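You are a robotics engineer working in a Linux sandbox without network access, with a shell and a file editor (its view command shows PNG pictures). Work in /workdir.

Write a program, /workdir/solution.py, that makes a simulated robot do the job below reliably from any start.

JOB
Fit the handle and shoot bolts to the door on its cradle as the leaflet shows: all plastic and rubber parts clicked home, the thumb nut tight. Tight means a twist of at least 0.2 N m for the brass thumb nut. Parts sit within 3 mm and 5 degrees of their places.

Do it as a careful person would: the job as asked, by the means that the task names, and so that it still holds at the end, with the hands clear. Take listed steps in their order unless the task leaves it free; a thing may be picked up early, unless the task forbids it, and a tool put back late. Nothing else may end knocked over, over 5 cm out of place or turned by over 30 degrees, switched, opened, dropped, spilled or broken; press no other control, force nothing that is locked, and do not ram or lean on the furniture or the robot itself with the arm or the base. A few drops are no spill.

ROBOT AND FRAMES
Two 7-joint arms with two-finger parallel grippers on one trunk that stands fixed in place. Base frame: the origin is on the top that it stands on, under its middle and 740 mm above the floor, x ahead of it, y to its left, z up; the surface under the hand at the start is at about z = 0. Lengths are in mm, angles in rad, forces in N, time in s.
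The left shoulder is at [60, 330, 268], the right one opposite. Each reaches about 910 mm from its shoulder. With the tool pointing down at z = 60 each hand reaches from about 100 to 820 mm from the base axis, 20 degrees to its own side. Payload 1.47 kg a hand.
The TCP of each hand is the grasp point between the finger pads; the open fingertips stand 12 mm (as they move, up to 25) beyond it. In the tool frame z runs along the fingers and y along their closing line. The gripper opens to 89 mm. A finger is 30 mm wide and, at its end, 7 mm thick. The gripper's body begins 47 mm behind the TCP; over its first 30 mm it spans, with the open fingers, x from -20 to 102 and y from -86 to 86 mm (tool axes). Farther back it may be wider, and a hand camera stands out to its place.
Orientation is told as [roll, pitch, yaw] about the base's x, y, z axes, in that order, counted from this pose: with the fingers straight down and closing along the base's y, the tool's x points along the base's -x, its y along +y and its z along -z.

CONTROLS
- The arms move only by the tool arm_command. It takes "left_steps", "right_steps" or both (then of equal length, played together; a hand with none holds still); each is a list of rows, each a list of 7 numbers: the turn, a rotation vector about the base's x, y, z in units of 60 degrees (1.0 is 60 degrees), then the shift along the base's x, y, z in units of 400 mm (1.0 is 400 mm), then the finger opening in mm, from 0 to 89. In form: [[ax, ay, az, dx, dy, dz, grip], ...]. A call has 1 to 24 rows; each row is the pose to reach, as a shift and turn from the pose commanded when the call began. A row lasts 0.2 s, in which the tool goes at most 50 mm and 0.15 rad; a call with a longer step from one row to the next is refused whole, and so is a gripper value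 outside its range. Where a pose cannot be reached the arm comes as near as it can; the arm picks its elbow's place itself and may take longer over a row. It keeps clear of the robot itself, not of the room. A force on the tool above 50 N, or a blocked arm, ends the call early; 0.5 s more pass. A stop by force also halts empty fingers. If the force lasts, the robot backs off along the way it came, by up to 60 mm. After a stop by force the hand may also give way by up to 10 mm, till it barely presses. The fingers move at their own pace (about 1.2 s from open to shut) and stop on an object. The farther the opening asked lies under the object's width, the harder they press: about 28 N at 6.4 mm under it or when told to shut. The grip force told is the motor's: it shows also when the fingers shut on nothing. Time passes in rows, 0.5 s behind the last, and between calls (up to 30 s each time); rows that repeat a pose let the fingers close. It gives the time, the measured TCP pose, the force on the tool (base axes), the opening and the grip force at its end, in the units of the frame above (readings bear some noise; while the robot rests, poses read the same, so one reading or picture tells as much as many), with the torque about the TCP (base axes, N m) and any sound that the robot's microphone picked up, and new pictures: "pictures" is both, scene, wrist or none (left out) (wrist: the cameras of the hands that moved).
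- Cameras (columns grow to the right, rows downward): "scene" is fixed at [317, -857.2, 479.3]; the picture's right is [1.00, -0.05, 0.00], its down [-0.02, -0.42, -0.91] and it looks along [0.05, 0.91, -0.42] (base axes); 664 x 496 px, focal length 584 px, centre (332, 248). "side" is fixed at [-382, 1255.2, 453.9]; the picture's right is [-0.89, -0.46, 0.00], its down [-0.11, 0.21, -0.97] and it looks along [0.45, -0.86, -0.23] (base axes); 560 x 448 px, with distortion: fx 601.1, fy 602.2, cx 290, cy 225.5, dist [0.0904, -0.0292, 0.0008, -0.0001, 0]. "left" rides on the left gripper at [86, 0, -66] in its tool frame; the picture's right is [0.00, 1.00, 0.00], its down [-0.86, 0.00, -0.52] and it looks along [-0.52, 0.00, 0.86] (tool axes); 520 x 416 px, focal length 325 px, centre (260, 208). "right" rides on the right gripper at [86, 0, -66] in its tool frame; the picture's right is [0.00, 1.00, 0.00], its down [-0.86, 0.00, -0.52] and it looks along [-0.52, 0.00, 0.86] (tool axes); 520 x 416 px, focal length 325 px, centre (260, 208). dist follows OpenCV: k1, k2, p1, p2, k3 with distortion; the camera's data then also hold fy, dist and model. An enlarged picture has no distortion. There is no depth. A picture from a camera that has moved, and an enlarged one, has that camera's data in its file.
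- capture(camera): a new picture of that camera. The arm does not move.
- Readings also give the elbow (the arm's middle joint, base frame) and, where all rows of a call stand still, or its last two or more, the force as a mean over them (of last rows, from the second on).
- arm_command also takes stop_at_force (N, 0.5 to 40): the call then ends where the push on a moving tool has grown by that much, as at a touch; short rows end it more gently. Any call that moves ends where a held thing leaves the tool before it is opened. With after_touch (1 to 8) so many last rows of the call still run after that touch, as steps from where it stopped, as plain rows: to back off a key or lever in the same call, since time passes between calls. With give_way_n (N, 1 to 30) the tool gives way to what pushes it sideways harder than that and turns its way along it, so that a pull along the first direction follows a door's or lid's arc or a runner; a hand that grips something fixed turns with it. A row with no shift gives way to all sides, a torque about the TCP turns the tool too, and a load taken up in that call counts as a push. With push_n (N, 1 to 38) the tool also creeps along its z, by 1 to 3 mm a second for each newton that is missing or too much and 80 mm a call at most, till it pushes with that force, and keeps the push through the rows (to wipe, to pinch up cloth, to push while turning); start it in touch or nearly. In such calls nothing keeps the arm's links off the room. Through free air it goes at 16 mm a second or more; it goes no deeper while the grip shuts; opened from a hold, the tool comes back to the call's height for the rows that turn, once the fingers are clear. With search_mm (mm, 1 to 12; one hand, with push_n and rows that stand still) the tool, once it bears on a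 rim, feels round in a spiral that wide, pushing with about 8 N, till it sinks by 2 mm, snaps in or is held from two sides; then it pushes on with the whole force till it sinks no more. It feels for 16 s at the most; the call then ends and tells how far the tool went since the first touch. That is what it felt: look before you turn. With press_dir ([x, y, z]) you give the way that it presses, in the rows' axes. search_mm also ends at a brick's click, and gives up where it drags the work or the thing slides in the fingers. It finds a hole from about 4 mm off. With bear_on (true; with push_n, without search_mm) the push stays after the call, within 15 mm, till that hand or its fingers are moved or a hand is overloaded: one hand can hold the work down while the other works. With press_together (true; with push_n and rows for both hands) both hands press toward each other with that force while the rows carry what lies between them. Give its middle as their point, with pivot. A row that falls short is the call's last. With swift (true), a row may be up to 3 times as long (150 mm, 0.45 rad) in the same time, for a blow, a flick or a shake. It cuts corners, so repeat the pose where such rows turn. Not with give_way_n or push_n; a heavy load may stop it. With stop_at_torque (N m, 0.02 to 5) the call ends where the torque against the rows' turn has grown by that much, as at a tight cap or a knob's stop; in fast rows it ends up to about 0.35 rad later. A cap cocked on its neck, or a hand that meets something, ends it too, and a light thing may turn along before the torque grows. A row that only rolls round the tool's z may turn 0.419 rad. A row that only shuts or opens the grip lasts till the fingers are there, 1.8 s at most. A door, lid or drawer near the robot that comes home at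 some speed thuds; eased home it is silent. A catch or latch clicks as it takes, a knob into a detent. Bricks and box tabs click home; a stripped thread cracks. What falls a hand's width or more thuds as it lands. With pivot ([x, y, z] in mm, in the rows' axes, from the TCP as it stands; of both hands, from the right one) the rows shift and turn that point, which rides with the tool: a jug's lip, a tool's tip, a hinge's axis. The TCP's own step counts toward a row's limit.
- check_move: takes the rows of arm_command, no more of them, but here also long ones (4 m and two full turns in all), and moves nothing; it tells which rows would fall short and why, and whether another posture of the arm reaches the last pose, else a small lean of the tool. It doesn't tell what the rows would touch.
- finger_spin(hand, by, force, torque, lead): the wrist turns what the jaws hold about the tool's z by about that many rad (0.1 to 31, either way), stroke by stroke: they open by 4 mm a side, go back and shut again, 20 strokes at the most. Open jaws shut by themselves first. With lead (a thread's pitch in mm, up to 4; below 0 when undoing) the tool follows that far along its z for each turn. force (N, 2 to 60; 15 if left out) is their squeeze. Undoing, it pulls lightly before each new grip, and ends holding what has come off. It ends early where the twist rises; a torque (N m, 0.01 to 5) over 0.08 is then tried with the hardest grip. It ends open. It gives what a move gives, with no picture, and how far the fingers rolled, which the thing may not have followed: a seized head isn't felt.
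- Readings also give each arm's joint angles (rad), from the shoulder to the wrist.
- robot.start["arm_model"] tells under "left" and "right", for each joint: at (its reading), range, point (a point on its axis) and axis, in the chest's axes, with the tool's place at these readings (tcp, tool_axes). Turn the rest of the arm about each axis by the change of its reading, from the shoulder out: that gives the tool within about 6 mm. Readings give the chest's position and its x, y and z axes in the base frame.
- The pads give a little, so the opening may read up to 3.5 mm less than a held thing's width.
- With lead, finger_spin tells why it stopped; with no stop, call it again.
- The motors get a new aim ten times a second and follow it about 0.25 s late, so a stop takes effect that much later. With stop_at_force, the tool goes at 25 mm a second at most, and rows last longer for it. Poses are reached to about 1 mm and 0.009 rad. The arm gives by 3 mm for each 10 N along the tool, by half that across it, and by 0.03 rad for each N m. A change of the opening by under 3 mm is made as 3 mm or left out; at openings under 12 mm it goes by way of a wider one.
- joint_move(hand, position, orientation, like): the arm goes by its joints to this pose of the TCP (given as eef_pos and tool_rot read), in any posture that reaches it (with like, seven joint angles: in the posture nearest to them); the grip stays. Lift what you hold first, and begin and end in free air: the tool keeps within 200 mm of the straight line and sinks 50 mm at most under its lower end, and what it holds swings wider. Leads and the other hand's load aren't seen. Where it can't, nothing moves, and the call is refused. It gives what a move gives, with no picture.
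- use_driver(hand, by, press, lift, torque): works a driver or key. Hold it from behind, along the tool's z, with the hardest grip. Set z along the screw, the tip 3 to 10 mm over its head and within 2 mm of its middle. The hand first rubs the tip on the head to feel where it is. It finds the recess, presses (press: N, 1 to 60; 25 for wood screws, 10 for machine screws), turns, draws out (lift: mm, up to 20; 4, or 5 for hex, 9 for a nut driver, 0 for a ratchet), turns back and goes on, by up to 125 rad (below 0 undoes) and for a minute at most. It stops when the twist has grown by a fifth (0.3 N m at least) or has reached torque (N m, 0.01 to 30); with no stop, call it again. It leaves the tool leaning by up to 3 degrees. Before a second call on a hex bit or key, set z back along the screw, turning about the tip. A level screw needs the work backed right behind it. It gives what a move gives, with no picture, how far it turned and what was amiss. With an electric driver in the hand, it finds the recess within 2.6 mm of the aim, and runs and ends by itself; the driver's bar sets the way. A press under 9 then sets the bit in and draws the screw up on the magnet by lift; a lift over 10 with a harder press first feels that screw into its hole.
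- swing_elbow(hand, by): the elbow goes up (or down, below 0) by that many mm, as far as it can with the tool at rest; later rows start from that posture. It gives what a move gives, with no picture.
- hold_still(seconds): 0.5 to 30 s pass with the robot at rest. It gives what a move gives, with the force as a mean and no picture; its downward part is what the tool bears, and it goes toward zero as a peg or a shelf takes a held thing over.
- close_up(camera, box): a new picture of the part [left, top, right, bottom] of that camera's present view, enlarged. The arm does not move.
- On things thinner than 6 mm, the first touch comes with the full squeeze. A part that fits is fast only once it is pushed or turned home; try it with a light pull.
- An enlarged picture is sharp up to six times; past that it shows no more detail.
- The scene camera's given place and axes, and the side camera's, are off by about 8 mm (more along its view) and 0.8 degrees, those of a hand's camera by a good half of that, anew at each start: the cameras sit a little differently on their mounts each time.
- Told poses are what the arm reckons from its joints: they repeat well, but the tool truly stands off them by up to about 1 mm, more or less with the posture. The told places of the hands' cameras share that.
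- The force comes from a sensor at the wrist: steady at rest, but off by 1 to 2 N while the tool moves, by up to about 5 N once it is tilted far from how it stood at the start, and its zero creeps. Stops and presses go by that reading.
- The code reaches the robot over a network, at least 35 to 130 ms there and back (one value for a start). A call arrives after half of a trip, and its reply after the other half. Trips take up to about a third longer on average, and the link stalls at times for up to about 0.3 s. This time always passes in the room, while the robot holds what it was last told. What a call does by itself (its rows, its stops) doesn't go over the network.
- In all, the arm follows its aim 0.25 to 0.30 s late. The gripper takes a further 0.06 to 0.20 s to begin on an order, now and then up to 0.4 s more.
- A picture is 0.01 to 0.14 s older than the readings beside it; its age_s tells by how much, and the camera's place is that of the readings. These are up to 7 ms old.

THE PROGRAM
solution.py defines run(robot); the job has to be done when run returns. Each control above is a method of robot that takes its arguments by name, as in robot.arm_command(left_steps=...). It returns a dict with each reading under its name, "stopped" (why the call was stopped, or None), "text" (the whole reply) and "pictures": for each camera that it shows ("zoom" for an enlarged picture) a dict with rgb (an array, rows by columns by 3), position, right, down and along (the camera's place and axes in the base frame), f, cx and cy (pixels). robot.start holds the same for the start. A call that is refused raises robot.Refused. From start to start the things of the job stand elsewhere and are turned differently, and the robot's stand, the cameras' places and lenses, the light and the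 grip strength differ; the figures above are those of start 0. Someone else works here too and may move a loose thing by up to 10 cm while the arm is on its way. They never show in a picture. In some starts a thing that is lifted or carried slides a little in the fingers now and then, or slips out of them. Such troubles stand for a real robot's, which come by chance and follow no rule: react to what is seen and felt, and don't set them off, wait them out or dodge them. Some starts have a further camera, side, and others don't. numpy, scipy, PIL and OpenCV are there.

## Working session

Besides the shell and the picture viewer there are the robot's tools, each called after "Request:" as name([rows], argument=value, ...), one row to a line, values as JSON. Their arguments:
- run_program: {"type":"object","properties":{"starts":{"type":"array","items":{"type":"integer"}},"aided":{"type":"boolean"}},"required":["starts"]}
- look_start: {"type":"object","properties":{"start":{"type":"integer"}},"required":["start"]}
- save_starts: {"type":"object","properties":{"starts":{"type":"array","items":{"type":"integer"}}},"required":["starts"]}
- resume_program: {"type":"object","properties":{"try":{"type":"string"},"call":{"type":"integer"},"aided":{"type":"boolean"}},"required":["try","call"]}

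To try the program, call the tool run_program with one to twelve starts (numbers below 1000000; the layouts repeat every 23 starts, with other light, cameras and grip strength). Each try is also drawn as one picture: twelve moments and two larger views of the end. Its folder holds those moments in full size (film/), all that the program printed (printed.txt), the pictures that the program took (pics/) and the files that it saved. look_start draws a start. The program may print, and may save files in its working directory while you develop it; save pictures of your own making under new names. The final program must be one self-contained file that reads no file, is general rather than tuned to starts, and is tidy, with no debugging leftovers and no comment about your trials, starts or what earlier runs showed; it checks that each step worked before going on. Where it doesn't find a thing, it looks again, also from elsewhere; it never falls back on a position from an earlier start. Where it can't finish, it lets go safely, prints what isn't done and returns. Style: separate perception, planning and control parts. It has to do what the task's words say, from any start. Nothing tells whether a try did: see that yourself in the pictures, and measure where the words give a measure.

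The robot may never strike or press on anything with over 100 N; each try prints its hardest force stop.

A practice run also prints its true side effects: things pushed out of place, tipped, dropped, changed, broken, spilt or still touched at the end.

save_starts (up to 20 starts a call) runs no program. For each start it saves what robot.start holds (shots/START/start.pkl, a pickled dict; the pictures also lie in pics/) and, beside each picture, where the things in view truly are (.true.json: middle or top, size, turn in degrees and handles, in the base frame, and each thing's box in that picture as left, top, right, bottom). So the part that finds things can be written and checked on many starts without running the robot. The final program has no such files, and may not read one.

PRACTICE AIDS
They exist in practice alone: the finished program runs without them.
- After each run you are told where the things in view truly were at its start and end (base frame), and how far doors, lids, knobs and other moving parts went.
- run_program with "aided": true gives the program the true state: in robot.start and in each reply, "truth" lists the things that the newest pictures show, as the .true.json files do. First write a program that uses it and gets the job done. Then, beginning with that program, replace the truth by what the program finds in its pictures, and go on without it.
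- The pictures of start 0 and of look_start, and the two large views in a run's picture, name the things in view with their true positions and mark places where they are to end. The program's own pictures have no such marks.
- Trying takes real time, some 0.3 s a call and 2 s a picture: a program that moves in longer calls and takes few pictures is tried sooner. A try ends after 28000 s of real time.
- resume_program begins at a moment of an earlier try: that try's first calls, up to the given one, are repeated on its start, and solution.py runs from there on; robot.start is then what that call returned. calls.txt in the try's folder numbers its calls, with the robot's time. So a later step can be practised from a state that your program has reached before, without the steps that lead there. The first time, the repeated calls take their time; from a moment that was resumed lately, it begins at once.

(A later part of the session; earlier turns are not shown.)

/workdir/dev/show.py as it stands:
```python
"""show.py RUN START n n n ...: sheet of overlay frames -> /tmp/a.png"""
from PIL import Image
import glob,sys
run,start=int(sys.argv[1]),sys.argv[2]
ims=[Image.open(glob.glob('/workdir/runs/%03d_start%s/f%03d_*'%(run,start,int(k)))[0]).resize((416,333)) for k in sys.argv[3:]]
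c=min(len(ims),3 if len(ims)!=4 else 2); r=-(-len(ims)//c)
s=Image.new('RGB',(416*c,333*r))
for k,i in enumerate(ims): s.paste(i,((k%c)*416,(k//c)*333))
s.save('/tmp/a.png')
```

```bash
cd /workdir && for s in 12 13 15; do echo START $s; python dev/v.py 29 $s 0 9999 0 | awk '/done: lay the door/{f=1} f' | grep -v "< journey\|heard': 'snap'}" | cut -c1-170 | grep -v "^  scan" | head -70; done
```

```text
START 12
365 done: lay the door on the cradle
402 done: click the bush home
435 done: put the crank on the spindle
524 done: put the shoot bolts on their pins
#369 t553.6 arm_c {'push_n': 25, 'give_way_n': 2} r 234.5,126.2,109.3 -0.019,0.014,3.14 F-0.8,-1.6,22.6 g0.0/22  {'heard': 'snap, pop'}
586 done: click the clips home
914 done: click the guides home
933 done: put the washer on
#650 t1112.4 finge {'by': 31, 'force': 20, 'torque': 0.27, 'lead': 1} l 259.9,124.7,115.4 0.005,-0.005,0.269 F0.4,0.7,0.0 g37.6/0 the twist at the wrist rose to the torqu
1117   < try_twist 0.25 0.0s
1118 the thumb nut resists 0.25 N m, -0.7 mm above its seat
1118 done: tighten the thumb nut
1146 == recover right
1147 the fingers did not shut on the buffer as they should
1153   < inspect False 1.7s
1220 == make_room buffer@[123.6 -14.7 7.8 y154.9 t90.2] (B[320.2 274.3 64.0 y-0.1 t0.0])
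1225 == make_room buffer@[123.4 -14.6 9.0 y154.8 t89.5] (B[320.2 274.3 64.0 y-0.1 t0.0])
1225   < shove (right [136.4 6.5 31.2 y165.0 t154.8] [-5.2, -19.3, 0.0]) 2.8s
#756 t1271.0 joint  r 423.0,-12.0,162.8 0.004,0.032,-2.963 F1.0,-0.7,-0.7 g0.0/23 stopped (right hand): the held thing left the tool {'heard': 'thud'}
1271 == recover right
1272 the right arm was stopped: stopped (right hand): the held thing left the tool; the commanded pose is now the measured one
1276   < inspect False 2.4s
1286   < inspect False 2.1s
1297   < inspect False 2.1s
1389 done: click the buffers home
1398 All steps are done.
START 13
282 done: lay the door on the cradle
319 done: click the bush home
344 done: put the crank on the spindle
444 done: put the shoot bolts on their pins
#295 t474.9 arm_c {'push_n': 8, 'search_mm': 3} r 230.6,-174.3,102.9 -0.007,0.017,-3.142 F0.4,-0.7,1.6 g14.1/28 STOP 4 (right hand): sank {'the right tool went since the 
507 == recover right
508 the fingers met something on their way to the clip
522 == recover right
523 the fingers met something on their way to the clip
548 == recover right
548 the fingers met something on their way to the clip
555 == make_room clip@[151.1 -233.2 6.8 y-119.6 t91.4] (B[279.4 -175.5 74.0 y0.1 t0.0])
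555   < shove (right [158.5 -252.8 27.5 y15.0 t138.3] [-10.4, 38.6, 0.0]) 2.5s
594 == recover right
595 the fingers met something on their way to the clip
#359 joint_move REFUSED it found no way there; nothing moved
604 == make_room clip@[156.0 -230.5 5.5 y66.1 t96.6] (B[279.4 -175.5 74.0 y0.1 t0.0])
604   < shove (right [155.0 -243.7 29.9 y15.0 t138.3] [-10.4, 38.6, 0.0]) 2.6s
638 == recover right
639 the fingers met something on their way to the clip
648 == make_room clip@[150.2 -216.6 6.6 y72.5 t91.5] (B[279.4 -175.5 74.0 y0.1 t0.0])
648   < shove (right [147.4 -232.8 27.3 y15.0 t138.3] [-5.2, 19.3, 0.0]) 2.7s
763 done: click the clips home
#455 joint_move REFUSED it found no way there; nothing moved
#597 t1003.2 arm_c {'push_n': 8, 'search_mm': 3} r 280.3,-226.9,92.3 -0.003,-0.436,-1.573 F0.2,-0.7,0.9 g38.0/28 STOP 4 (right hand): sank {'the right tool went since the
1043   < lower False 0.0s
1087 done: click the guides home
1108 done: put the washer on
#708 t1289.4 finge {'by': 31, 'force': 20, 'torque': 0.27, 'lead': 1} r 259.3,-175.2,117.7 0.007,0.014,-2.754 F0.7,-0.6,-0.3 g37.6/0 the twist at the wrist rose to the to
1297   < try_twist 0.29 0.0s
1298 the thumb nut resists 0.29 N m, -1.0 mm above its seat
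1298 done: tighten the thumb nut
1428 done: click the buffers home
1436 All steps are done.
START 15
728 done: lay the door on the cradle
#475 t759.3 arm_c {'push_n': 8, 'search_mm': 3} r 259.7,134.1,83.1 0.0,-0.004,-1.574 F0.6,0.3,0.2 g25.2/28 STOP 4 (right hand): sank {'the right tool went since the first
771 done: click the bush home
#506 t808.5 arm_c {'push_n': 8, 'search_mm': 3} l 259.7,124.0,95.6 -0.002,0.007,-1.555 F0.3,0.5,0.8 g46.1/28 STOP 4 (left hand): sank {'the left tool went since the first
813 done: put the crank on the spindle
906 done: put the shoot bolts on their pins
986 done: click the clips home
#670 t1068.0 arm_c {'push_n': 8, 'search_mm': 3} r 240.0,194.8,101.6 0.0,-0.007,3.136 F0.4,-0.2,1.3 g14.0/28 STOP 4 (right hand): sank {'the right tool went since the fir
1146   < lower False 0.0s
1155   < lower False 0.0s
#779 joint_move REFUSED it found no way there; nothing moved
#826 t1315.4 arm_c {'push_n': 8, 'search_mm': 3} l 279.8,34.1,93.4 -0.01,-0.476,1.576 F-0.5,0.0,2.1 g38.2/27 STOP 4 (left hand): sank {'the left tool went since the first
#881 t1403.5 arm_c {'push_n': 8, 'search_mm': 3} l 280.4,-34.4,94.9 -0.001,-0.447,1.578 F-0.5,-0.9,1.0 g38.2/27 STOP 4 (left hand): sank {'the left tool went since the fi
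1416 done: click the guides home
#899 t1429.0 arm_c  l 410.3,-134.3,75.3 0.002,0.006,1.573 F-0.3,0.0,-0.1 g0.0/23 STOP 2 (left hand): the held thing left the tool
1430 == recover left
1431 the fingers don't hold the washer as they should
#913 joint_move REFUSED it found no way there; nothing moved
1472   < lower False 0.0s
1481   < lower False 0.0s
1490   < lower False 0.0s
1490 == recover left
  < placement Grip(l [432.5 75.1 30.4 y-105.1 t167.6] w23/32 room2.5 hold[-1.1, -11.7, 7.3]) 0.1s
1499 the washer did not go into its place
1524 == recover right
1525 the fingers did not shut on the washer as they should
1529 == make_room washer@[424.9 85.7 0.4 y0.0 t1.1] (B[259.6 124.9 82.0 y-0.2 t0.0])
1529   < shove (right [404.7 80.3 25.9 y-75.0 t180.0] [19.3, 5.2, 0.0]) 9.1s
1568 == recover right
1569 the fingers did not shut on the washer as they should
1586 == recover right
1587 the fingers did not shut on the washer as they should
1601 == recover right
1602 the fingers did not shut on the washer as they should
1606 == make_room washer@[422.5 88.3 0.5 y29.8 t0.5] (B[259.6 124.9 82.0 y-0.2 t0.0])
1606   < shove (right [401.5 88.3 25.9 y-90.0 t180.0] [20.0, 0.0, 0.0]) 8.1s
1645 == recover right
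1646 the fingers did not shut on the washer as they should
#1033 t1657.6 arm_c  r 422.3,108.0,29.0 -0.025,-0.136,2.339 F0.1,0.3,1.2 g0.0/23 STOP 1 (right hand): the held thing left the tool
1659 == recover right
1660 the fingers did not shut on the washer as they should
1665   < inspect False 1.5s
1668 == make_room washer@[444.0 117.4 -0.3 y0.0 t0.3] (B[259.6 124.9 82.0 y-0.2 t0.0])
1687 == recover right
1688 the fingers did not shut on the washer as they should
1702 == recover right
1702 the fingers did not shut on the washer as they should
1706 == make_room washer@[450.6 107.9 0.7 y118.8 t4.1] (B[259.6 124.9 82.0 y-0.2 t0.0])
1706   < shove (right [470.8 102.4 26.1 y-105.0 t180.0] [-19.3, 5.2, 0.0]) 8.6s
1742 == recover right
1743 the fingers did not shut on the washer as they should
1760 == recover right
1761 the fingers did not shut on the washer as they should
1778 == recover right
1779 the fingers did not shut on the washer as they should
1784 == make_room washer@[421.4 115.6 1.0 y-47.0 t0.9] (B[259.6 124.9 82.0 y-0.2 t0.0])
1784   < shove (right [408.3 109.7 29.6 y90.0 t156.5] [20.0, 0.0, 0.0]) 10.0s
1810   < inspect False 1.4s
1813 == make_room washer@[426.1 114.9 -0.3 y-0.0 t0.2] (B[259.6 124.9 82.0 y-0.2 t0.0])
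1839 done: put the washer on
1841 == make_room thumb nut@[352.5 -316.0 12.6 y-180.0 t180.0] (B[259.6 124.9 85.0 y-0.2 t0.0])
#1174 t2043.1 finge {'by': 31, 'force': 20, 'torque': 0.27, 'lead': 1} r 259.4,125.6,114.5 0.007,0.005,-1.794 F0.3,0.6,-0.7 g37.4/0 the twist at the wrist rose to the tor
2048   < try_twist 0.28 0.0s
2049 the thumb nut resists 0.28 N m, 1.3 mm above its seat
2049 done: tighten the thumb nut
2176 done: click the buffers home
2187 All steps are done.
```

```bash
cd /workdir && python dev/show.py 29 6 80 81 83 86
```

```text
(no output)
```

View /tmp/a.png

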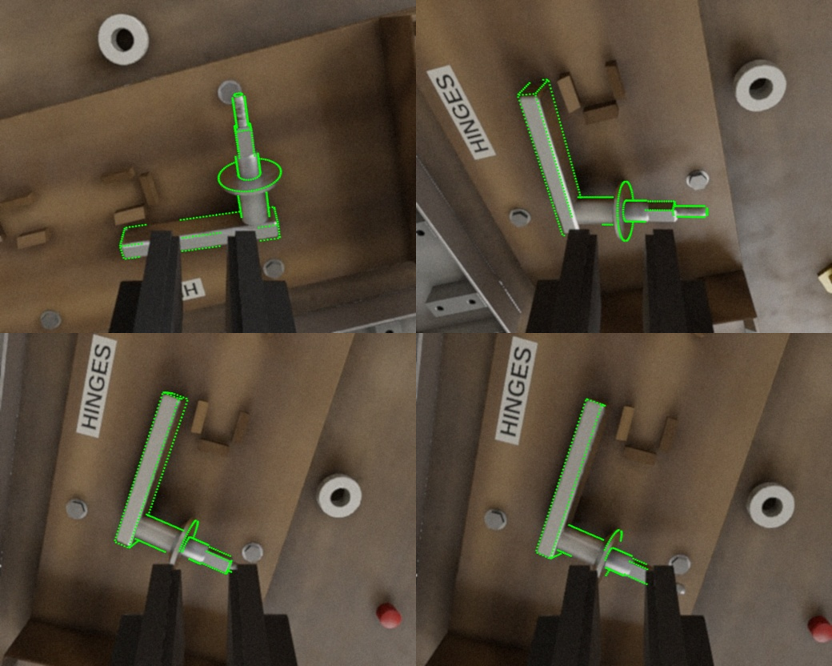

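```bash
cd /workdir && python dev/v.py 29 15 1416 1530 2 | cut -c1-250 | grep -v "^  scan" | grep -v "joint  " | head -75
```

```text
#891 t1416.2 arm_c  l 280.2,-14.4,160.9 0.0,-0.005,1.838 F-0.5,-0.1,0.2 g0.0/22
1416 done: click the guides home
1416 == fit_parts washer (B[259.6 124.9 82.0 y-0.2 t0.0])
1416 == inspect washer@[410.1 -135.3 20.7 y-0.0 t0.0]
  > pose_from_one Fit([410.9 -134.1 20.7 y0.0 t0.1] s0.69 n166) f212 share (1.00) misfit 1.5
  < journey (2.11 Grip(l [410.9 -134.1 45.8 y-90.0 t179.9] w22/38 room6.4 hold[-0.0, -0.0, 3.5]) Grip(l [259.6 124.9 108.1 y179.8 t180.0] w22/31 room8.5 hold[0.0, -0.0, 3.5] -> [259.6 124.9 86.0 y89.8 t180.0])) 1.2s
#895 t1423.3 arm_c  l 411.2,-133.5,100.8 -0.004,-0.002,1.569 F-0.3,-0.1,0.2 g38.2/0
  > fit Fit([410.7 -134.2 23.6 y180.0 t179.8] s0.85 n166) f213 share (0.90) misfit 0.2
#897 t1426.5 arm_c {saf: 5} l 410.2,-134.4,45.2 0.005,0.002,1.571 F0.0,0.0,0.2 g38.2/0
#898 t1428.0 arm_c  l 410.3,-134.4,46.4 0.005,0.002,1.571 F-0.4,0.2,0.8 g22.0/28
#899 t1429.0 arm_c  l 410.3,-134.3,75.3 0.002,0.006,1.573 F-0.3,0.0,-0.1 g0.0/23 STOP 2 (left hand): the held thing left the tool
#900 t1429.9 arm_c  l 410.1,-134.2,76.2 0.003,-0.001,1.573 F-0.3,-0.4,0.1 g0.0/22
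1430 == recover left
#901 t1430.7 arm_c  l 409.9,-134.3,105.8 0.005,-0.001,1.573 F-0.7,0.1,-0.4 g0.0/23
1431 the fingers don't hold the washer as they should
1431 == inspect washer@[409.8 -134.0 40.2 y-179.9 t179.7]
  > pose_from_one Fit([400.1 -133.3 30.7 y-0.0 t0.0] s0.23 n172) f214 share (0.36) misfit 11.7
  > pose_from_two Fit([404.9 -133.1 23.0 y79.5 t53.7] s0.78 n343) f215 f216 share (0.38 1.00) misfit 24.3
  < journey (6.68 Grip(l [396.7 -131.9 48.6 y-22.8 t136.3] w22/38 room5.4 hold[-0.0, -11.3, 6.5]) Grip(l [243.9 124.9 104.7 y179.8 t170.0] w22/27 room3.2 hold[0.0, -11.3, 6.5] -> [259.6 124.9 86.0 y89.8 t180.0])) 0.7s
#907 t1443.0 arm_c  l 396.5,-132.1,103.4 -0.085,0.756,2.742 F-0.2,-0.1,0.2 g38.2/0
  > fit Fit([402.1 -132.3 24.8 y-108.8 t126.2] s0.75 n171) f217 share (0.32) misfit 0.6
#909 t1446.0 arm_c {saf: 5} l 396.4,-131.4,48.5 -0.087,0.763,2.754 F-0.4,-0.2,0.4 g38.2/0
#910 t1447.6 arm_c  l 396.3,-131.6,48.8 -0.087,0.763,2.754 F-0.4,0.0,0.4 g21.6/28
#911 t1448.4 arm_c  l 396.2,-131.1,78.1 -0.087,0.763,2.754 F-0.6,-0.3,-0.3 g21.6/28
#912 t1449.3 arm_c  l 396.0,-131.4,107.9 -0.086,0.763,2.754 F-0.2,-0.4,-0.3 g21.6/28
#913 joint_move REFUSED it found no way there; nothing moved
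#914 t1453.7 arm_c  l 382.7,-54.0,151.4 -0.58,0.369,1.995 F-0.5,0.3,0.4 g21.6/28
#915 t1457.9 arm_c  l 347.1,22.6,166.8 -0.515,-0.13,1.408 F-0.4,0.0,0.2 g21.6/28
#916 t1462.2 arm_c  l 292.9,87.4,160.0 -0.164,-0.3,0.646 F-0.1,-0.5,0.2 g21.2/28
#917 t1465.6 arm_c  l 244.3,125.3,143.4 -0.002,-0.176,-0.005 F-0.1,-0.3,0.0 g21.2/28
  > pose_in_hand Fit([260.6 126.0 124.9 y89.8 t179.2] s0.75 n140) f218 share (0.81) misfit 1.0
  > fit Fit([261.3 125.7 66.1 y0.3 t0.2] s0.80 n226) f219 share (0.98) misfit 1.9
  seat shift [1.69 0.78 0.  ]
#919 t1466.7 arm_c  l 244.4,124.4,132.9 0.005,-0.194,-0.007 F-0.2,-0.1,0.1 g21.2/28
#920 t1467.9 arm_c {saf: 3} l 244.9,125.4,123.4 0.001,-0.185,-0.005 F-0.3,-0.2,0.1 g21.2/28
#921 t1469.1 arm_c {saf: 3} l 245.4,124.8,120.8 0.001,-0.187,-0.003 F-0.6,-0.1,0.7 g21.2/28 STOP 3 (left hand): F
#922 t1470.5 arm_c {'push_n': 6, 'give_way_n': 1.5} l 245.8,124.3,120.7 -0.002,-0.192,-0.003 F-0.9,0.2,6.3 g21.2/28
#923 t1471.4 arm_c  l 245.7,124.3,120.8 0.002,-0.188,-0.003 F-0.1,-0.5,0.7 g21.2/28
#924 t1472.4 arm_c {saf: 3} l 245.9,123.9,120.8 0.002,-0.187,-0.003 F-0.3,-0.4,0.3 g21.2/28 STOP 2 (left hand): F
1472   < lower False 0.0s
#925 t1473.2 arm_c  l 245.4,124.7,145.5 0.002,-0.187,-0.003 F-0.3,-0.3,0.0 g21.2/28
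  > pose_in_hand Fit([260.1 125.8 125.0 y89.9 t178.5] s0.71 n139) f220 share (0.85) misfit 0.4
  > fit Fit([261.4 125.7 66.1 y0.4 t0.2] s0.78 n225) f221 share (0.97) misfit 2.0
  seat shift [1.77 0.81 0.  ]
#928 t1475.5 arm_c  l 246.0,124.7,132.5 -0.002,-0.196,-0.003 F-0.3,0.1,0.3 g21.2/28
#929 t1476.6 arm_c {saf: 3} l 245.9,124.8,124.1 -0.007,-0.208,-0.003 F-0.4,-0.4,0.2 g21.2/28
#930 t1477.8 arm_c {saf: 3} l 246.2,125.0,120.3 -0.005,-0.209,0.002 F-0.4,0.1,0.5 g21.2/28 STOP 3 (left hand): F
#931 t1479.2 arm_c {'push_n': 6, 'give_way_n': 1.5} l 246.9,124.4,120.5 -0.005,-0.206,0.002 F-0.6,-1.0,3.5 g21.2/28
#932 t1480.0 arm_c  l 246.9,124.6,120.5 -0.002,-0.204,0.002 F-0.3,0.8,3.0 g21.2/28
#933 t1481.1 arm_c {saf: 3} l 247.1,124.5,120.5 -0.002,-0.202,0.002 F-0.3,-0.1,0.9 g21.2/28 STOP 2 (left hand): F
1481   < lower False 0.0s
#934 t1481.9 arm_c  l 246.5,124.9,144.8 -0.002,-0.202,0.002 F-0.2,-0.4,0.0 g21.2/28
  > pose_in_hand Fit([260.6 126.2 124.5 y90.3 t177.8] s0.72 n139) f222 share (0.86) misfit 0.5
  > fit Fit([261.3 125.6 66.1 y0.4 t0.2] s0.80 n226) f223 share (0.98) misfit 1.8
  seat shift [1.69 0.68 0.  ]
#937 t1483.9 arm_c  l 242.7,124.8,132.7 -0.005,-0.209,-0.007 F-0.3,-0.1,0.1 g21.2/28
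#938 t1485.2 arm_c {saf: 3} l 242.3,124.8,122.4 -0.007,-0.22,0.002 F-0.6,-0.1,0.4 g21.2/28
#939 t1486.3 arm_c {saf: 3} l 242.7,123.9,120.1 -0.009,-0.222,0.002 F-0.3,-0.2,0.8 g21.2/28 STOP 3 (left hand): F
#940 t1487.7 arm_c {'push_n': 6, 'give_way_n': 1.5} l 242.5,123.9,119.4 -0.01,-0.225,0.004 F-1.8,0.8,6.0 g21.2/28
#941 t1488.7 arm_c  l 242.5,124.0,118.8 -0.003,-0.217,-0.005 F-1.2,2.0,-0.6 g21.2/28
#942 t1489.7 arm_c {saf: 3} l 242.6,123.9,118.7 -0.003,-0.217,-0.003 F-0.2,0.8,0.2 g21.2/28 STOP 2 (left hand): F
1490   < lower False 0.0s
#943 t1490.5 arm_c  l 242.7,123.9,143.9 -0.003,-0.217,-0.003 F-0.1,-0.4,0.0 g21.2/28
1490 == recover left
#944 t1491.3 arm_c  l 242.4,123.8,174.3 -0.003,-0.217,-0.003 F-0.2,-0.2,0.1 g21.2/28
  < placement Grip(l [432.5 75.1 30.4 y-105.1 t167.6] w23/32 room2.5 hold[-1.1, -11.7, 7.3]) 0.1s
#946 t1496.4 arm_c {saf: 3} l 432.5,75.0,27.6 -0.002,-0.218,1.307 F-0.3,-0.3,1.1 g21.2/27 STOP 11 (left hand): F
#947 t1497.7 arm_c  l 432.5,75.0,27.5 -0.002,-0.218,1.307 F-0.2,-0.3,0.2 g33.1/0
#948 t1498.7 arm_c  l 432.7,75.2,83.3 -0.007,-0.217,1.309 F-0.3,-0.2,0.2 g33.1/0
1499 the washer did not go into its place
1499 == inspect washer@[435.9 92.0 9.9 y165.0 t179.8]
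  > pose_from_one Fit([437.6 94.0 -0.3 y-0.0 t0.1] s0.65 n172) f224 share (1.00) misfit 7.7
  > pose_from_two Fit([437.8 93.5 0.6 y89.2 t1.4] s0.70 n342) f225 f226 share (1.00 0.87) misfit 1.3
  < journey (5.16 Grip(r [437.5 94.1 26.7 y119.2 t178.6] w22/38 room0.7 hold[-0.0, 0.0, 2.5]) Grip(r [259.6 124.9 109.1 y179.8 t180.0] w22/31 room9.5 hold[0.0, -0.0, 2.5] -> [259.6 124.9 86.0 y89.8 t180.0])) 1.1s
#957 t1516.5 arm_c  r 436.7,95.8,82.1 -0.002,-0.023,-1.061 F-0.1,0.8,-0.2 g47.2/0
```

```bash
cd /workdir && python dev/v.py 29 15 1530 1840 2 | cut -c1-200 | grep -v "^  scan" | grep -A3 "journey (" | grep -v "joint  \|^--\|> fit" | cut -c1-130 | head -50;  python dev/v.py 29 15 1530 1840 2 | grep -B1 "g0.0/2.$\|g2[01].*/2.$" | grep -A1 "saf: 5" | cut -c1-130 | grep -v "^--"
```

```text
  < journey (2.98 Grip(r [431.4 88.5 27.6 y-17.1 t178.4] w22/38 room1.6 hold[0.0, -0.0, 0.5]) Grip(r [259.6 124.9 109.1 y-0.2 t180
#979 t1561.8 arm_c  r 430.8,89.0,82.6 0.0,0.03,2.843 F0.1,0.9,0.0 g38.2/0
  < journey (5.62 Grip(r [425.2 95.8 27.6 y150.0 t172.6] w22/38 room0.4 hold[-0.0, -12.0, 0.4]) Grip(r [252.1 124.9 110.8 y179.8 t
#991 t1583.2 arm_c {saf: 5} r 425.8,95.0,28.0 0.0,0.129,-0.518 F-0.4,0.6,-0.5 g38.2/0
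  < journey (3.99 Grip(r [432.7 95.2 26.9 y74.6 t176.6] w22/38 room0.3 hold[0.0, -12.0, 3.5]) Grip(r [247.6 124.9 108.1 y179.8 t18
#1001 t1598.3 arm_c {saf: 5} r 432.9,95.0,26.0 0.009,0.057,-1.846 F0.2,1.1,-0.3 g38.2/0
  < journey (3.80 Grip(r [422.7 88.2 26.6 y179.8 t179.5] w22/38 room0.8 hold[-0.0, -0.0, 2.5]) Grip(r [259.6 124.9 109.1 y179.8 t1
1606 == make_room washer@[422.5 88.3 0.5 y29.8 t0.5] (B[259.6 124.9 82.0 y-0.2 t0.0])
1606 == shove washer@[422.5 88.3 0.5 y29.8 t0.5]
1606   < shove (right [401.5 88.3 25.9 y-90.0 t180.0] [20.0, 0.0, 0.0]) 8.1s
  < journey (3.34 Grip(r [431.7 89.4 27.2 y15.0 t179.1] w22/38 room1.2 hold[-0.0, -0.0, 2.5]) Grip(r [259.6 124.9 109.1 y-0.2 t180
#1020 t1639.4 arm_c  r 432.0,89.2,81.9 0.009,0.017,-2.88 F0.4,0.9,0.0 g38.2/0
  < journey (5.14 Grip(r [422.3 108.1 28.2 y-46.9 t172.3] w22/38 room0.6 hold[-0.0, 12.0, 0.4]) Grip(r [252.3 126.9 110.8 y-15.2 t
#1032 t1656.1 arm_c {saf: 5} r 422.4,108.7,28.1 -0.023,-0.136,2.339 F0.4,0.8,-0.6 g38.2/0
  < journey (inf None None) 1.8s
1668 == make_room washer@[444.0 117.4 -0.3 y0.0 t0.3] (B[259.6 124.9 82.0 y-0.2 t0.0])
1668 == inspect washer@[444.0 117.4 -0.3 y0.0 t0.3]
  < journey (4.73 Grip(r [435.1 117.5 28.2 y-180.0 t173.3] w22/38 room1.1 hold[-0.0, -12.0, 0.4]) Grip(r [252.1 124.9 110.8 y179.8
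#1052 t1683.5 arm_c {saf: 5} r 435.7,116.1,28.2 0.002,0.119,-0.002 F-0.2,0.5,-0.6 g38.2/0
  < journey (4.31 Grip(r [444.2 112.1 26.6 y45.0 t178.9] w22/38 room0.5 hold[-0.0, -0.0, 2.5]) Grip(r [259.6 124.9 109.1 y-0.2 t18
#1062 t1698.4 arm_c {saf: 5} r 443.5,112.8,27.1 -0.012,0.014,-2.363 F0.2,0.7,-0.2 g38.2/0
  < journey (6.21 Grip(r [459.2 113.6 27.6 y-151.0 t175.9] w22/38 room0.4 hold[0.0, 12.0, 2.5]) Grip(r [271.6 124.9 109.1 y179.8 t
1706 == make_room washer@[450.6 107.9 0.7 y118.8 t4.1] (B[259.6 124.9 82.0 y-0.2 t0.0])
1706 == shove washer@[450.6 107.9 0.7 y118.8 t4.1]
1706   < shove (right [470.8 102.4 26.1 y-105.0 t180.0] [-19.3, 5.2, 0.0]) 8.6s
  < journey (4.24 Grip(r [442.6 111.1 26.8 y-75.0 t179.0] w22/38 room0.7 hold[-0.0, -0.0, 2.5]) Grip(r [259.6 124.9 109.1 y-0.2 t1
#1081 t1736.4 arm_c  r 442.3,111.3,81.5 -0.016,0.007,1.834 F0.3,0.9,-0.1 g38.2/0
  < journey (4.50 Grip(r [432.6 108.1 27.4 y-151.1 t177.8] w22/38 room0.9 hold[-0.0, -0.0, 0.5]) Grip(r [259.6 124.9 109.1 y179.8 
#1093 t1756.9 arm_c {saf: 5} r 432.5,108.1,27.6 -0.012,-0.031,0.504 F0.4,1.0,-0.3 g38.2/0
  < journey (4.86 Grip(r [432.1 111.0 26.8 y-105.5 t178.3] w22/38 room0.5 hold[-0.0, -0.0, 2.5]) Grip(r [259.6 124.9 109.1 y-0.2 t
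#1103 t1775.3 arm_c {saf: 5} r 432.6,111.4,27.0 -0.018,-0.017,1.277 F0.3,1.0,-0.1 g38.2/0
  < journey (6.47 Grip(l [417.3 115.1 29.6 y-167.2 t162.5] w22/38 room1.0 hold[-0.0, 11.7, 4.3]) Grip(l [256.0 123.9 111.6 y-165.2
1784 == make_room washer@[421.4 115.6 1.0 y-47.0 t0.9] (B[259.6 124.9 82.0 y-0.2 t0.0])
1784 == shove washer@[421.4 115.6 1.0 y-47.0 t0.9]
1784   < shove (right [408.3 109.7 29.6 y90.0 t156.5] [20.0, 0.0, 0.0]) 10.0s
  < journey (inf None None) 1.8s
1813 == make_room washer@[426.1 114.9 -0.3 y-0.0 t0.2] (B[259.6 124.9 82.0 y-0.2 t0.0])
1813 == inspect washer@[426.1 114.9 -0.3 y-0.0 t0.2]
  < journey (6.95 Grip(r [426.7 114.3 29.5 y104.9 t151.8] w22/38 room0.7 hold[-0.0, 11.3, 5.7]) Grip(r [259.2 125.0 111.9 y164.8 t
#1132 t1824.5 arm_c  r 426.7,114.5,84.4 -0.005,0.491,-1.313 F0.1,0.1,-1.2 g38.2/0
#970 t1548.7 arm_c {saf: 5} r 404.8,80.4,25.2 -0.002,0.0,1.831 F0.1,0.7,-0.3 g0.0/22
#971 t1550.3 arm_c {saf: 6} r 415.7,83.2,27.5 0.0,0.0,1.831 F-0.1,0.7,-0.3 g0.0/22 STOP 5 (right hand): F
#981 t1565.1 arm_c {saf: 5} r 431.9,88.4,27.8 0.0,0.03,2.843 F0.1,1.1,-0.1 g38.2/0
#982 t1566.6 arm_c  r 431.8,88.3,27.7 0.0,0.03,2.843 F0.0,1.0,0.0 g0.0/22
#991 t1583.2 arm_c {saf: 5} r 425.8,95.0,28.0 0.0,0.129,-0.518 F-0.4,0.6,-0.5 g38.2/0
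#992 t1585.1 arm_c  r 426.2,94.9,29.0 0.003,0.131,-0.518 F-0.7,-0.2,2.1 g0.0/22
#1001 t1598.3 arm_c {saf: 5} r 432.9,95.0,26.0 0.009,0.057,-1.846 F0.2,1.1,-0.3 g38.2/0
#1002 t1599.7 arm_c  r 433.0,95.3,28.0 0.009,0.057,-1.846 F-0.4,0.9,2.6 g0.0/22
#1011 t1624.8 arm_c {saf: 5} r 401.5,88.7,25.8 0.0,0.002,1.566 F0.4,0.8,0.0 g0.0/23
#1012 t1626.5 arm_c {saf: 6} r 424.5,88.6,27.4 -0.002,-0.002,1.574 F-0.2,1.2,2.3 g0.0/23
#1022 t1642.4 arm_c {saf: 5} r 431.4,89.5,26.8 0.0,0.014,-2.871 F0.3,0.9,-0.1 g38.2/0
#1023 t1643.8 arm_c  r 431.6,89.5,27.3 0.0,0.014,-2.871 F0.7,1.3,1.9 g0.0/22
#1052 t1683.5 arm_c {saf: 5} r 435.7,116.1,28.2 0.002,0.119,-0.002 F-0.2,0.5,-0.6 g38.2/0
#1053 t1685.0 arm_c  r 435.9,116.0,28.9 0.002,0.117,-0.002 F0.2,0.0,1.2 g0.0/22
#1062 t1698.4 arm_c {saf: 5} r 443.5,112.8,27.1 -0.012,0.014,-2.363 F0.2,0.7,-0.2 g38.2/0
#1063 t1700.0 arm_c  r 443.9,113.0,27.6 -0.011,0.017,-2.363 F0.4,0.6,1.1 g0.0/22
#1072 t1722.0 arm_c {saf: 5} r 471.2,102.0,26.6 0.003,0.0,1.311 F0.3,0.7,0.1 g0.0/23
#1073 t1723.7 arm_c {saf: 6} r 449.0,109.0,27.4 -0.011,0.0,1.309 F0.8,0.3,2.1 g0.0/23
#1083 t1739.5 arm_c {saf: 5} r 443.2,110.8,26.8 -0.014,0.007,1.825 F0.4,0.9,0.0 g38.2/0
#1084 t1740.9 arm_c  r 443.1,111.0,27.6 -0.014,0.007,1.825 F0.2,1.0,1.8 g0.0/22
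#1093 t1756.9 arm_c {saf: 5} r 432.5,108.1,27.6 -0.012,-0.031,0.504 F0.4,1.0,-0.3 g38.2/0
#1094 t1758.5 arm_c  r 432.4,108.4,27.8 -0.021,-0.031,0.504 F0.5,0.8,0.3 g0.0/23
#1103 t1775.3 arm_c {saf: 5} r 432.6,111.4,27.0 -0.018,-0.017,1.277 F0.3,1.0,-0.1 g38.2/0
#1104 t1776.7 arm_c  r 432.4,111.6,27.6 -0.018,-0.019,1.277 F0.2,1.5,1.3 g0.0/23
#1113 t1801.9 arm_c {saf: 5} r 408.0,108.9,30.2 -0.351,-0.218,-1.572 F-1.0,0.4,-1.0 g0.0/23
#1114 t1803.5 arm_c {saf: 6} r 431.9,109.7,29.8 -0.349,-0.225,-1.573 F-1.1,0.6,0.8 g0.0/23
#1134 t1827.6 arm_c {saf: 5} r 426.8,114.5,29.7 -0.005,0.492,-1.311 F0.2,0.1,-1.1 g38.2/0
#1135 t1829.0 arm_c  r 426.9,114.4,29.8 -0.005,0.492,-1.312 F0.3,0.2,-1.1 g21.2/27
```

```bash
cd /workdir && python dev/v.py 29 13 490 765 2 | cut -c1-260 | grep -v "^  scan" | grep  "journey (\|saf\|> fit\|pose_from_two\|==\|shove" | head -70
```

```text
  < journey (16.39 Grip(r [150.1 -232.7 30.0 y150.5 t135.1] w14/30 room2.0 hold[-0.0, 4.9, 17.0]) Grip(r [436.1 -82.9 31.0 y-89.5 t135.1] w14/23 room3.0 hold[-0.0, 4.9, 17.0] -> [436.1 -81.8 7.9 y-179.5 t90.1])) 8.9s
  > fit Fit([151.5 -234.1 6.9 y60.6 t90.2] s0.84 n180) f134 share (1.00) misfit 1.0
#313 t506.6 arm_c {saf: 5} r 149.8,-233.0,67.3 0.005,-0.784,-0.515 F0.3,-0.7,-0.2 g30.0/0  {'right hand out of reach, approached as far as the arm can': "row 5 (row 5: the arm would meet the robot's body; short by 7.0 mm and 0.0 rad)"}
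507 == recover right
508 == inspect clip@[151.1 -233.3 6.9 y-119.5 t90.1]
  > pose_from_two Fit([159.3 -238.5 6.8 y61.9 t92.9] s0.69 n261) f136 f137 share (1.00 0.99) misfit 1.0
  < journey (15.19 Grip(r [142.8 -229.7 29.7 y-28.0 t132.1] w14/30 room2.1 hold[0.0, 5.7, -0.7]) Grip(r [300.0 -163.6 94.0 y30.1 t135.0] w14/23 room4.1 hold[-0.0, 5.7, -0.7] -> [279.4 -175.5 76.5 y-59.9 t0.0])) 0.4s
  > fit Fit([160.3 -238.6 6.8 y-120.1 t92.7] s0.85 n154) f138 share (1.00) misfit 1.4
#324 t521.9 arm_c {saf: 5} r 142.8,-229.3,69.5 0.007,0.834,2.648 F0.4,-0.4,-0.1 g30.0/0  {'right hand out of reach, approached as far as the arm can': "row 4 (row 4: the arm would meet the robot's body; short by 4.0 mm and 0.0 rad)"}
522 == recover right
523 == inspect clip@[159.3 -238.5 6.8 y61.9 t92.9]
  > pose_from_two Fit([151.4 -232.9 7.7 y-119.8 t91.7] s0.68 n278) f140 f141 share (0.98 0.94) misfit 18.0
  < journey (23.33 Grip(r [149.1 -231.8 30.2 y-30.2 t136.7] w14/30 room1.9 hold[-0.0, -4.2, 14.9]) Grip(r [435.8 -67.6 30.7 y-90.2 t136.7] w14/23 room2.4 hold[-0.0, -4.2, 14.9] -> [436.0 -70.2 8.2 y-179.8 t91.7])) 9.3s
  > fit Fit([150.8 -233.8 7.7 y-120.0 t91.7] s0.86 n108) f142 share (1.00) misfit 1.1
#335 t547.5 arm_c {saf: 5} r 149.1,-232.2,67.4 -0.007,0.759,2.611 F0.4,-0.6,0.0 g30.0/0  {'right hand out of reach, approached as far as the arm can': "row 5 (row 5: the arm would meet the robot's body; short by 5.0 mm and 0.0 rad)"}
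548 == recover right
548 == inspect clip@[151.4 -232.9 7.7 y-119.8 t91.7]
  > pose_from_two Fit([151.1 -233.2 6.8 y-119.6 t91.4] s0.74 n272) f144 f145 share (1.00 0.94) misfit 17.6
  < journey (22.13 Grip(r [150.6 -233.1 29.9 y150.1 t136.4] w14/30 room1.7 hold[0.0, 4.9, 17.0]) Grip(r [436.2 -82.3 31.3 y-89.9 t136.4] w14/23 room3.0 hold[-0.0, 4.9, 17.0] -> [436.0 -81.8 8.2 y-179.6 t91.4])) 9.0s
555 == make_room clip@[151.1 -233.2 6.8 y-119.6 t91.4] (B[279.4 -175.5 74.0 y0.1 t0.0])
555 == shove clip@[151.1 -233.2 6.8 y-119.6 t91.4]
555   < shove (right [158.5 -252.8 27.5 y15.0 t138.3] [-10.4, 38.6, 0.0]) 2.5s
#345 t575.1 arm_c {saf: 5} r 158.5,-252.2,27.8 0.698,0.227,-2.876 F0.2,-0.4,-0.3 g0.0/22
#346 t576.6 arm_c {saf: 6} r 155.9,-241.8,28.1 0.698,0.227,-2.876 F-0.1,-0.8,-0.2 g0.0/23 STOP 4 (right hand): F
579 == inspect clip@[148.5 -222.2 6.8 y-119.6 t91.4]
  > pose_from_two Fit([156.2 -229.1 6.8 y63.8 t90.9] s0.76 n310) f147 f148 share (1.00 1.00) misfit 0.3
  < journey (21.07 Grip(r [141.4 -221.8 31.7 y153.8 t134.1] w14/30 room3.9 hold[-0.0, -7.1, -2.1]) Grip(r [304.6 -175.5 92.6 y-179.9 t135.0] w14/23 room2.4 hold[-0.0, -7.1, -2.1] -> [279.4 -175.5 76.5 y90.1 t0.0])) 2.7s
  > fit Fit([157.1 -229.5 6.7 y63.8 t91.1] s0.80 n153) f149 share (1.00) misfit 1.1
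#356 t594.2 arm_c {saf: 5} r 141.7,-221.7,65.2 -0.005,-0.799,-0.452 F0.2,-0.5,-0.6 g30.0/0  {'right hand out of reach, approached as far as the arm can': "row 5 (row 5: the arm would meet the robot's body; short by 4.0 mm and 0.0 rad)"}
594 == recover right
595 == inspect clip@[156.2 -229.1 6.8 y63.8 t90.9]
  > pose_from_two Fit([156.0 -230.5 5.5 y66.1 t96.6] s0.64 n304) f151 f152 share (1.00 0.98) misfit 3.9
  < journey (inf None None) 0.3s
604 == make_room clip@[156.0 -230.5 5.5 y66.1 t96.6] (B[279.4 -175.5 74.0 y0.1 t0.0])
604 == shove clip@[156.0 -230.5 5.5 y66.1 t96.6]
604   < shove (right [155.0 -243.7 29.9 y15.0 t138.3] [-10.4, 38.6, 0.0]) 2.6s
#367 t616.0 arm_c {saf: 5} r 154.9,-243.7,30.3 0.7,0.22,-2.88 F0.1,-0.3,-0.1 g0.0/23
#368 t617.7 arm_c {saf: 6} r 150.7,-227.9,29.7 0.7,0.22,-2.88 F0.4,-0.4,0.1 g0.0/23 STOP 5 (right hand): F
620 == inspect clip@[151.7 -214.7 5.5 y66.1 t96.6]
  > pose_from_two Fit([150.4 -216.3 7.1 y72.6 t91.3] s0.72 n338) f154 f155 share (1.00 0.98) misfit 0.3
  < journey (22.97 Grip(r [133.9 -211.1 29.8 y-17.4 t133.7] w14/30 room2.0 hold[0.0, 4.9, -1.4]) Grip(r [299.4 -163.9 93.3 y30.1 t135.0] w14/23 room2.4 hold[0.0, 4.9, -1.4] -> [279.4 -175.5 76.5 y-59.9 t0.0])) 2.8s
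  > fit Fit([150.4 -216.4 7.1 y-107.2 t90.9] s0.89 n154) f156 share (1.00) misfit 0.2
#380 t638.0 arm_c {saf: 5} r 134.1,-211.5,61.9 0.0,0.81,2.838 F0.1,-0.5,0.1 g30.0/0  {'right hand out of reach, approached as far as the arm can': "row 6 (row 6: the arm would meet the robot's body; short by 7.0 mm and 0.0 rad)"}
638 == recover right
639 == inspect clip@[150.4 -216.3 7.1 y72.6 t91.3]
  > pose_from_two Fit([150.2 -216.6 6.6 y72.5 t91.5] s0.79 n306) f158 f159 share (1.00 1.00) misfit 0.6
  < journey (26.35 Grip(r [134.3 -211.6 31.4 y162.5 t133.5] w14/30 room3.6 hold[-0.0, -7.1, -2.1]) Grip(r [304.6 -175.5 92.6 y-179.9 t135.0] w14/23 room2.4 hold[-0.0, -7.1, -2.1] -> [279.4 -175.5 76.5 y90.1 t0.0])) 2.8s
648 == make_room clip@[150.2 -216.6 6.6 y72.5 t91.5] (B[279.4 -175.5 74.0 y0.1 t0.0])
648 == shove clip@[150.2 -216.6 6.6 y72.5 t91.5]
648   < shove (right [147.4 -232.8 27.3 y15.0 t138.3] [-5.2, 19.3, 0.0]) 2.7s
#389 t661.7 arm_c {saf: 5} r 147.7,-233.4,27.3 0.702,0.22,-2.882 F-0.1,-0.3,-0.3 g0.0/22
#390 t663.5 arm_c {saf: 6} r 143.0,-215.2,27.3 0.7,0.221,-2.88 F0.0,-0.5,0.1 g0.0/23 STOP 5 (right hand): F
666 == inspect clip@[145.9 -199.0 6.6 y72.5 t91.5]
  > pose_from_two Fit([134.8 -204.7 7.1 y-93.9 t87.7] s0.72 n256) f161 f162 share (0.95 1.00) misfit 17.4
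  < journey (14.32 Grip(r [139.7 -202.9 31.0 y84.8 t150.0] w12/28 room1.7 hold[-4.0, 10.0, 5.8]) Grip(r [426.6 -79.6 29.7 y26.1 t177.7] w12/21 room3.5 hold[-4.0, 10.0, 5.8] -> [433.5 -70.8 7.9 y117.1 t87.7])) 8.3s
  > fit Fit([134.2 -204.9 7.1 y89.8 t87.3] s0.86 n133) f163 share (0.97) misfit 0.8
#402 t689.3 arm_c {saf: 5} r 139.5,-203.8,31.5 0.054,-0.522,-1.681 F-0.3,-0.4,0.1 g27.9/0
#410 t699.3 arm_c {saf: 3} r 425.8,-78.8,34.2 0.03,0.002,-2.686 F-0.1,-0.3,-0.3 g11.2/28
#411 t700.7 arm_c {saf: 3} r 425.2,-79.3,29.7 0.038,0.003,-2.695 F-0.1,-0.4,0.9 g11.2/28 STOP 2 (right hand): F
  > fit Fit([430.9 -70.7 6.9 y113.6 t88.0] s0.77 n133) f165 share (1.00) misfit 3.0
  < journey (6.97 Grip(r [439.4 -89.5 26.3 y114.4 t117.0] w14/30 room1.7 hold[0.0, 7.8, -1.9]) Grip(r [297.4 -170.6 97.8 y15.1 t155.0] w14/23 room1.9 hold[0.0, 7.8, -1.9] -> [279.4 -175.5 76.5 y-74.9 t0.0])) 0.4s
  > fit Fit([429.8 -70.3 6.8 y25.4 t87.9] s0.82 n117) f166 share (1.00) misfit 1.2
#420 t713.6 arm_c {saf: 5} r 438.9,-89.6,26.1 -0.003,1.103,-1.133 F0.3,-0.5,0.3 g29.6/0
  > fit Fit([259.0 -176.2 66.0 y179.1 t0.2] s0.44 n267) f168 share (0.78) misfit 1.3
#428 t724.7 arm_c {saf: 3} r 297.7,-173.0,107.3 0.002,-0.422,-2.878 F0.2,-0.6,-0.1 g14.1/28
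#429 t726.0 arm_c {saf: 3} r 297.3,-173.2,103.6 0.002,-0.422,-2.876 F-0.2,-0.6,1.2 g14.1/28 STOP 3 (right hand): F
#432 t729.4 arm_c {saf: 3} r 298.7,-171.7,101.9 0.002,-0.422,-2.876 F-0.6,-0.7,-0.1 g14.1/28 STOP 2 (right hand): F
  > fit Fit([279.0 -176.7 75.7 y-75.1 t0.1] s0.93 n149) f169 share (1.00) misfit 0.1
  > fit Fit([258.9 -176.2 65.9 y178.6 t0.2] s0.71 n232) f170 share (0.91) misfit 1.6
751 == press clip@[279.0 -176.7 75.7 y-75.1 t0.1] B[278.9 -176.7 74.0 y0.1 t0.0]
```

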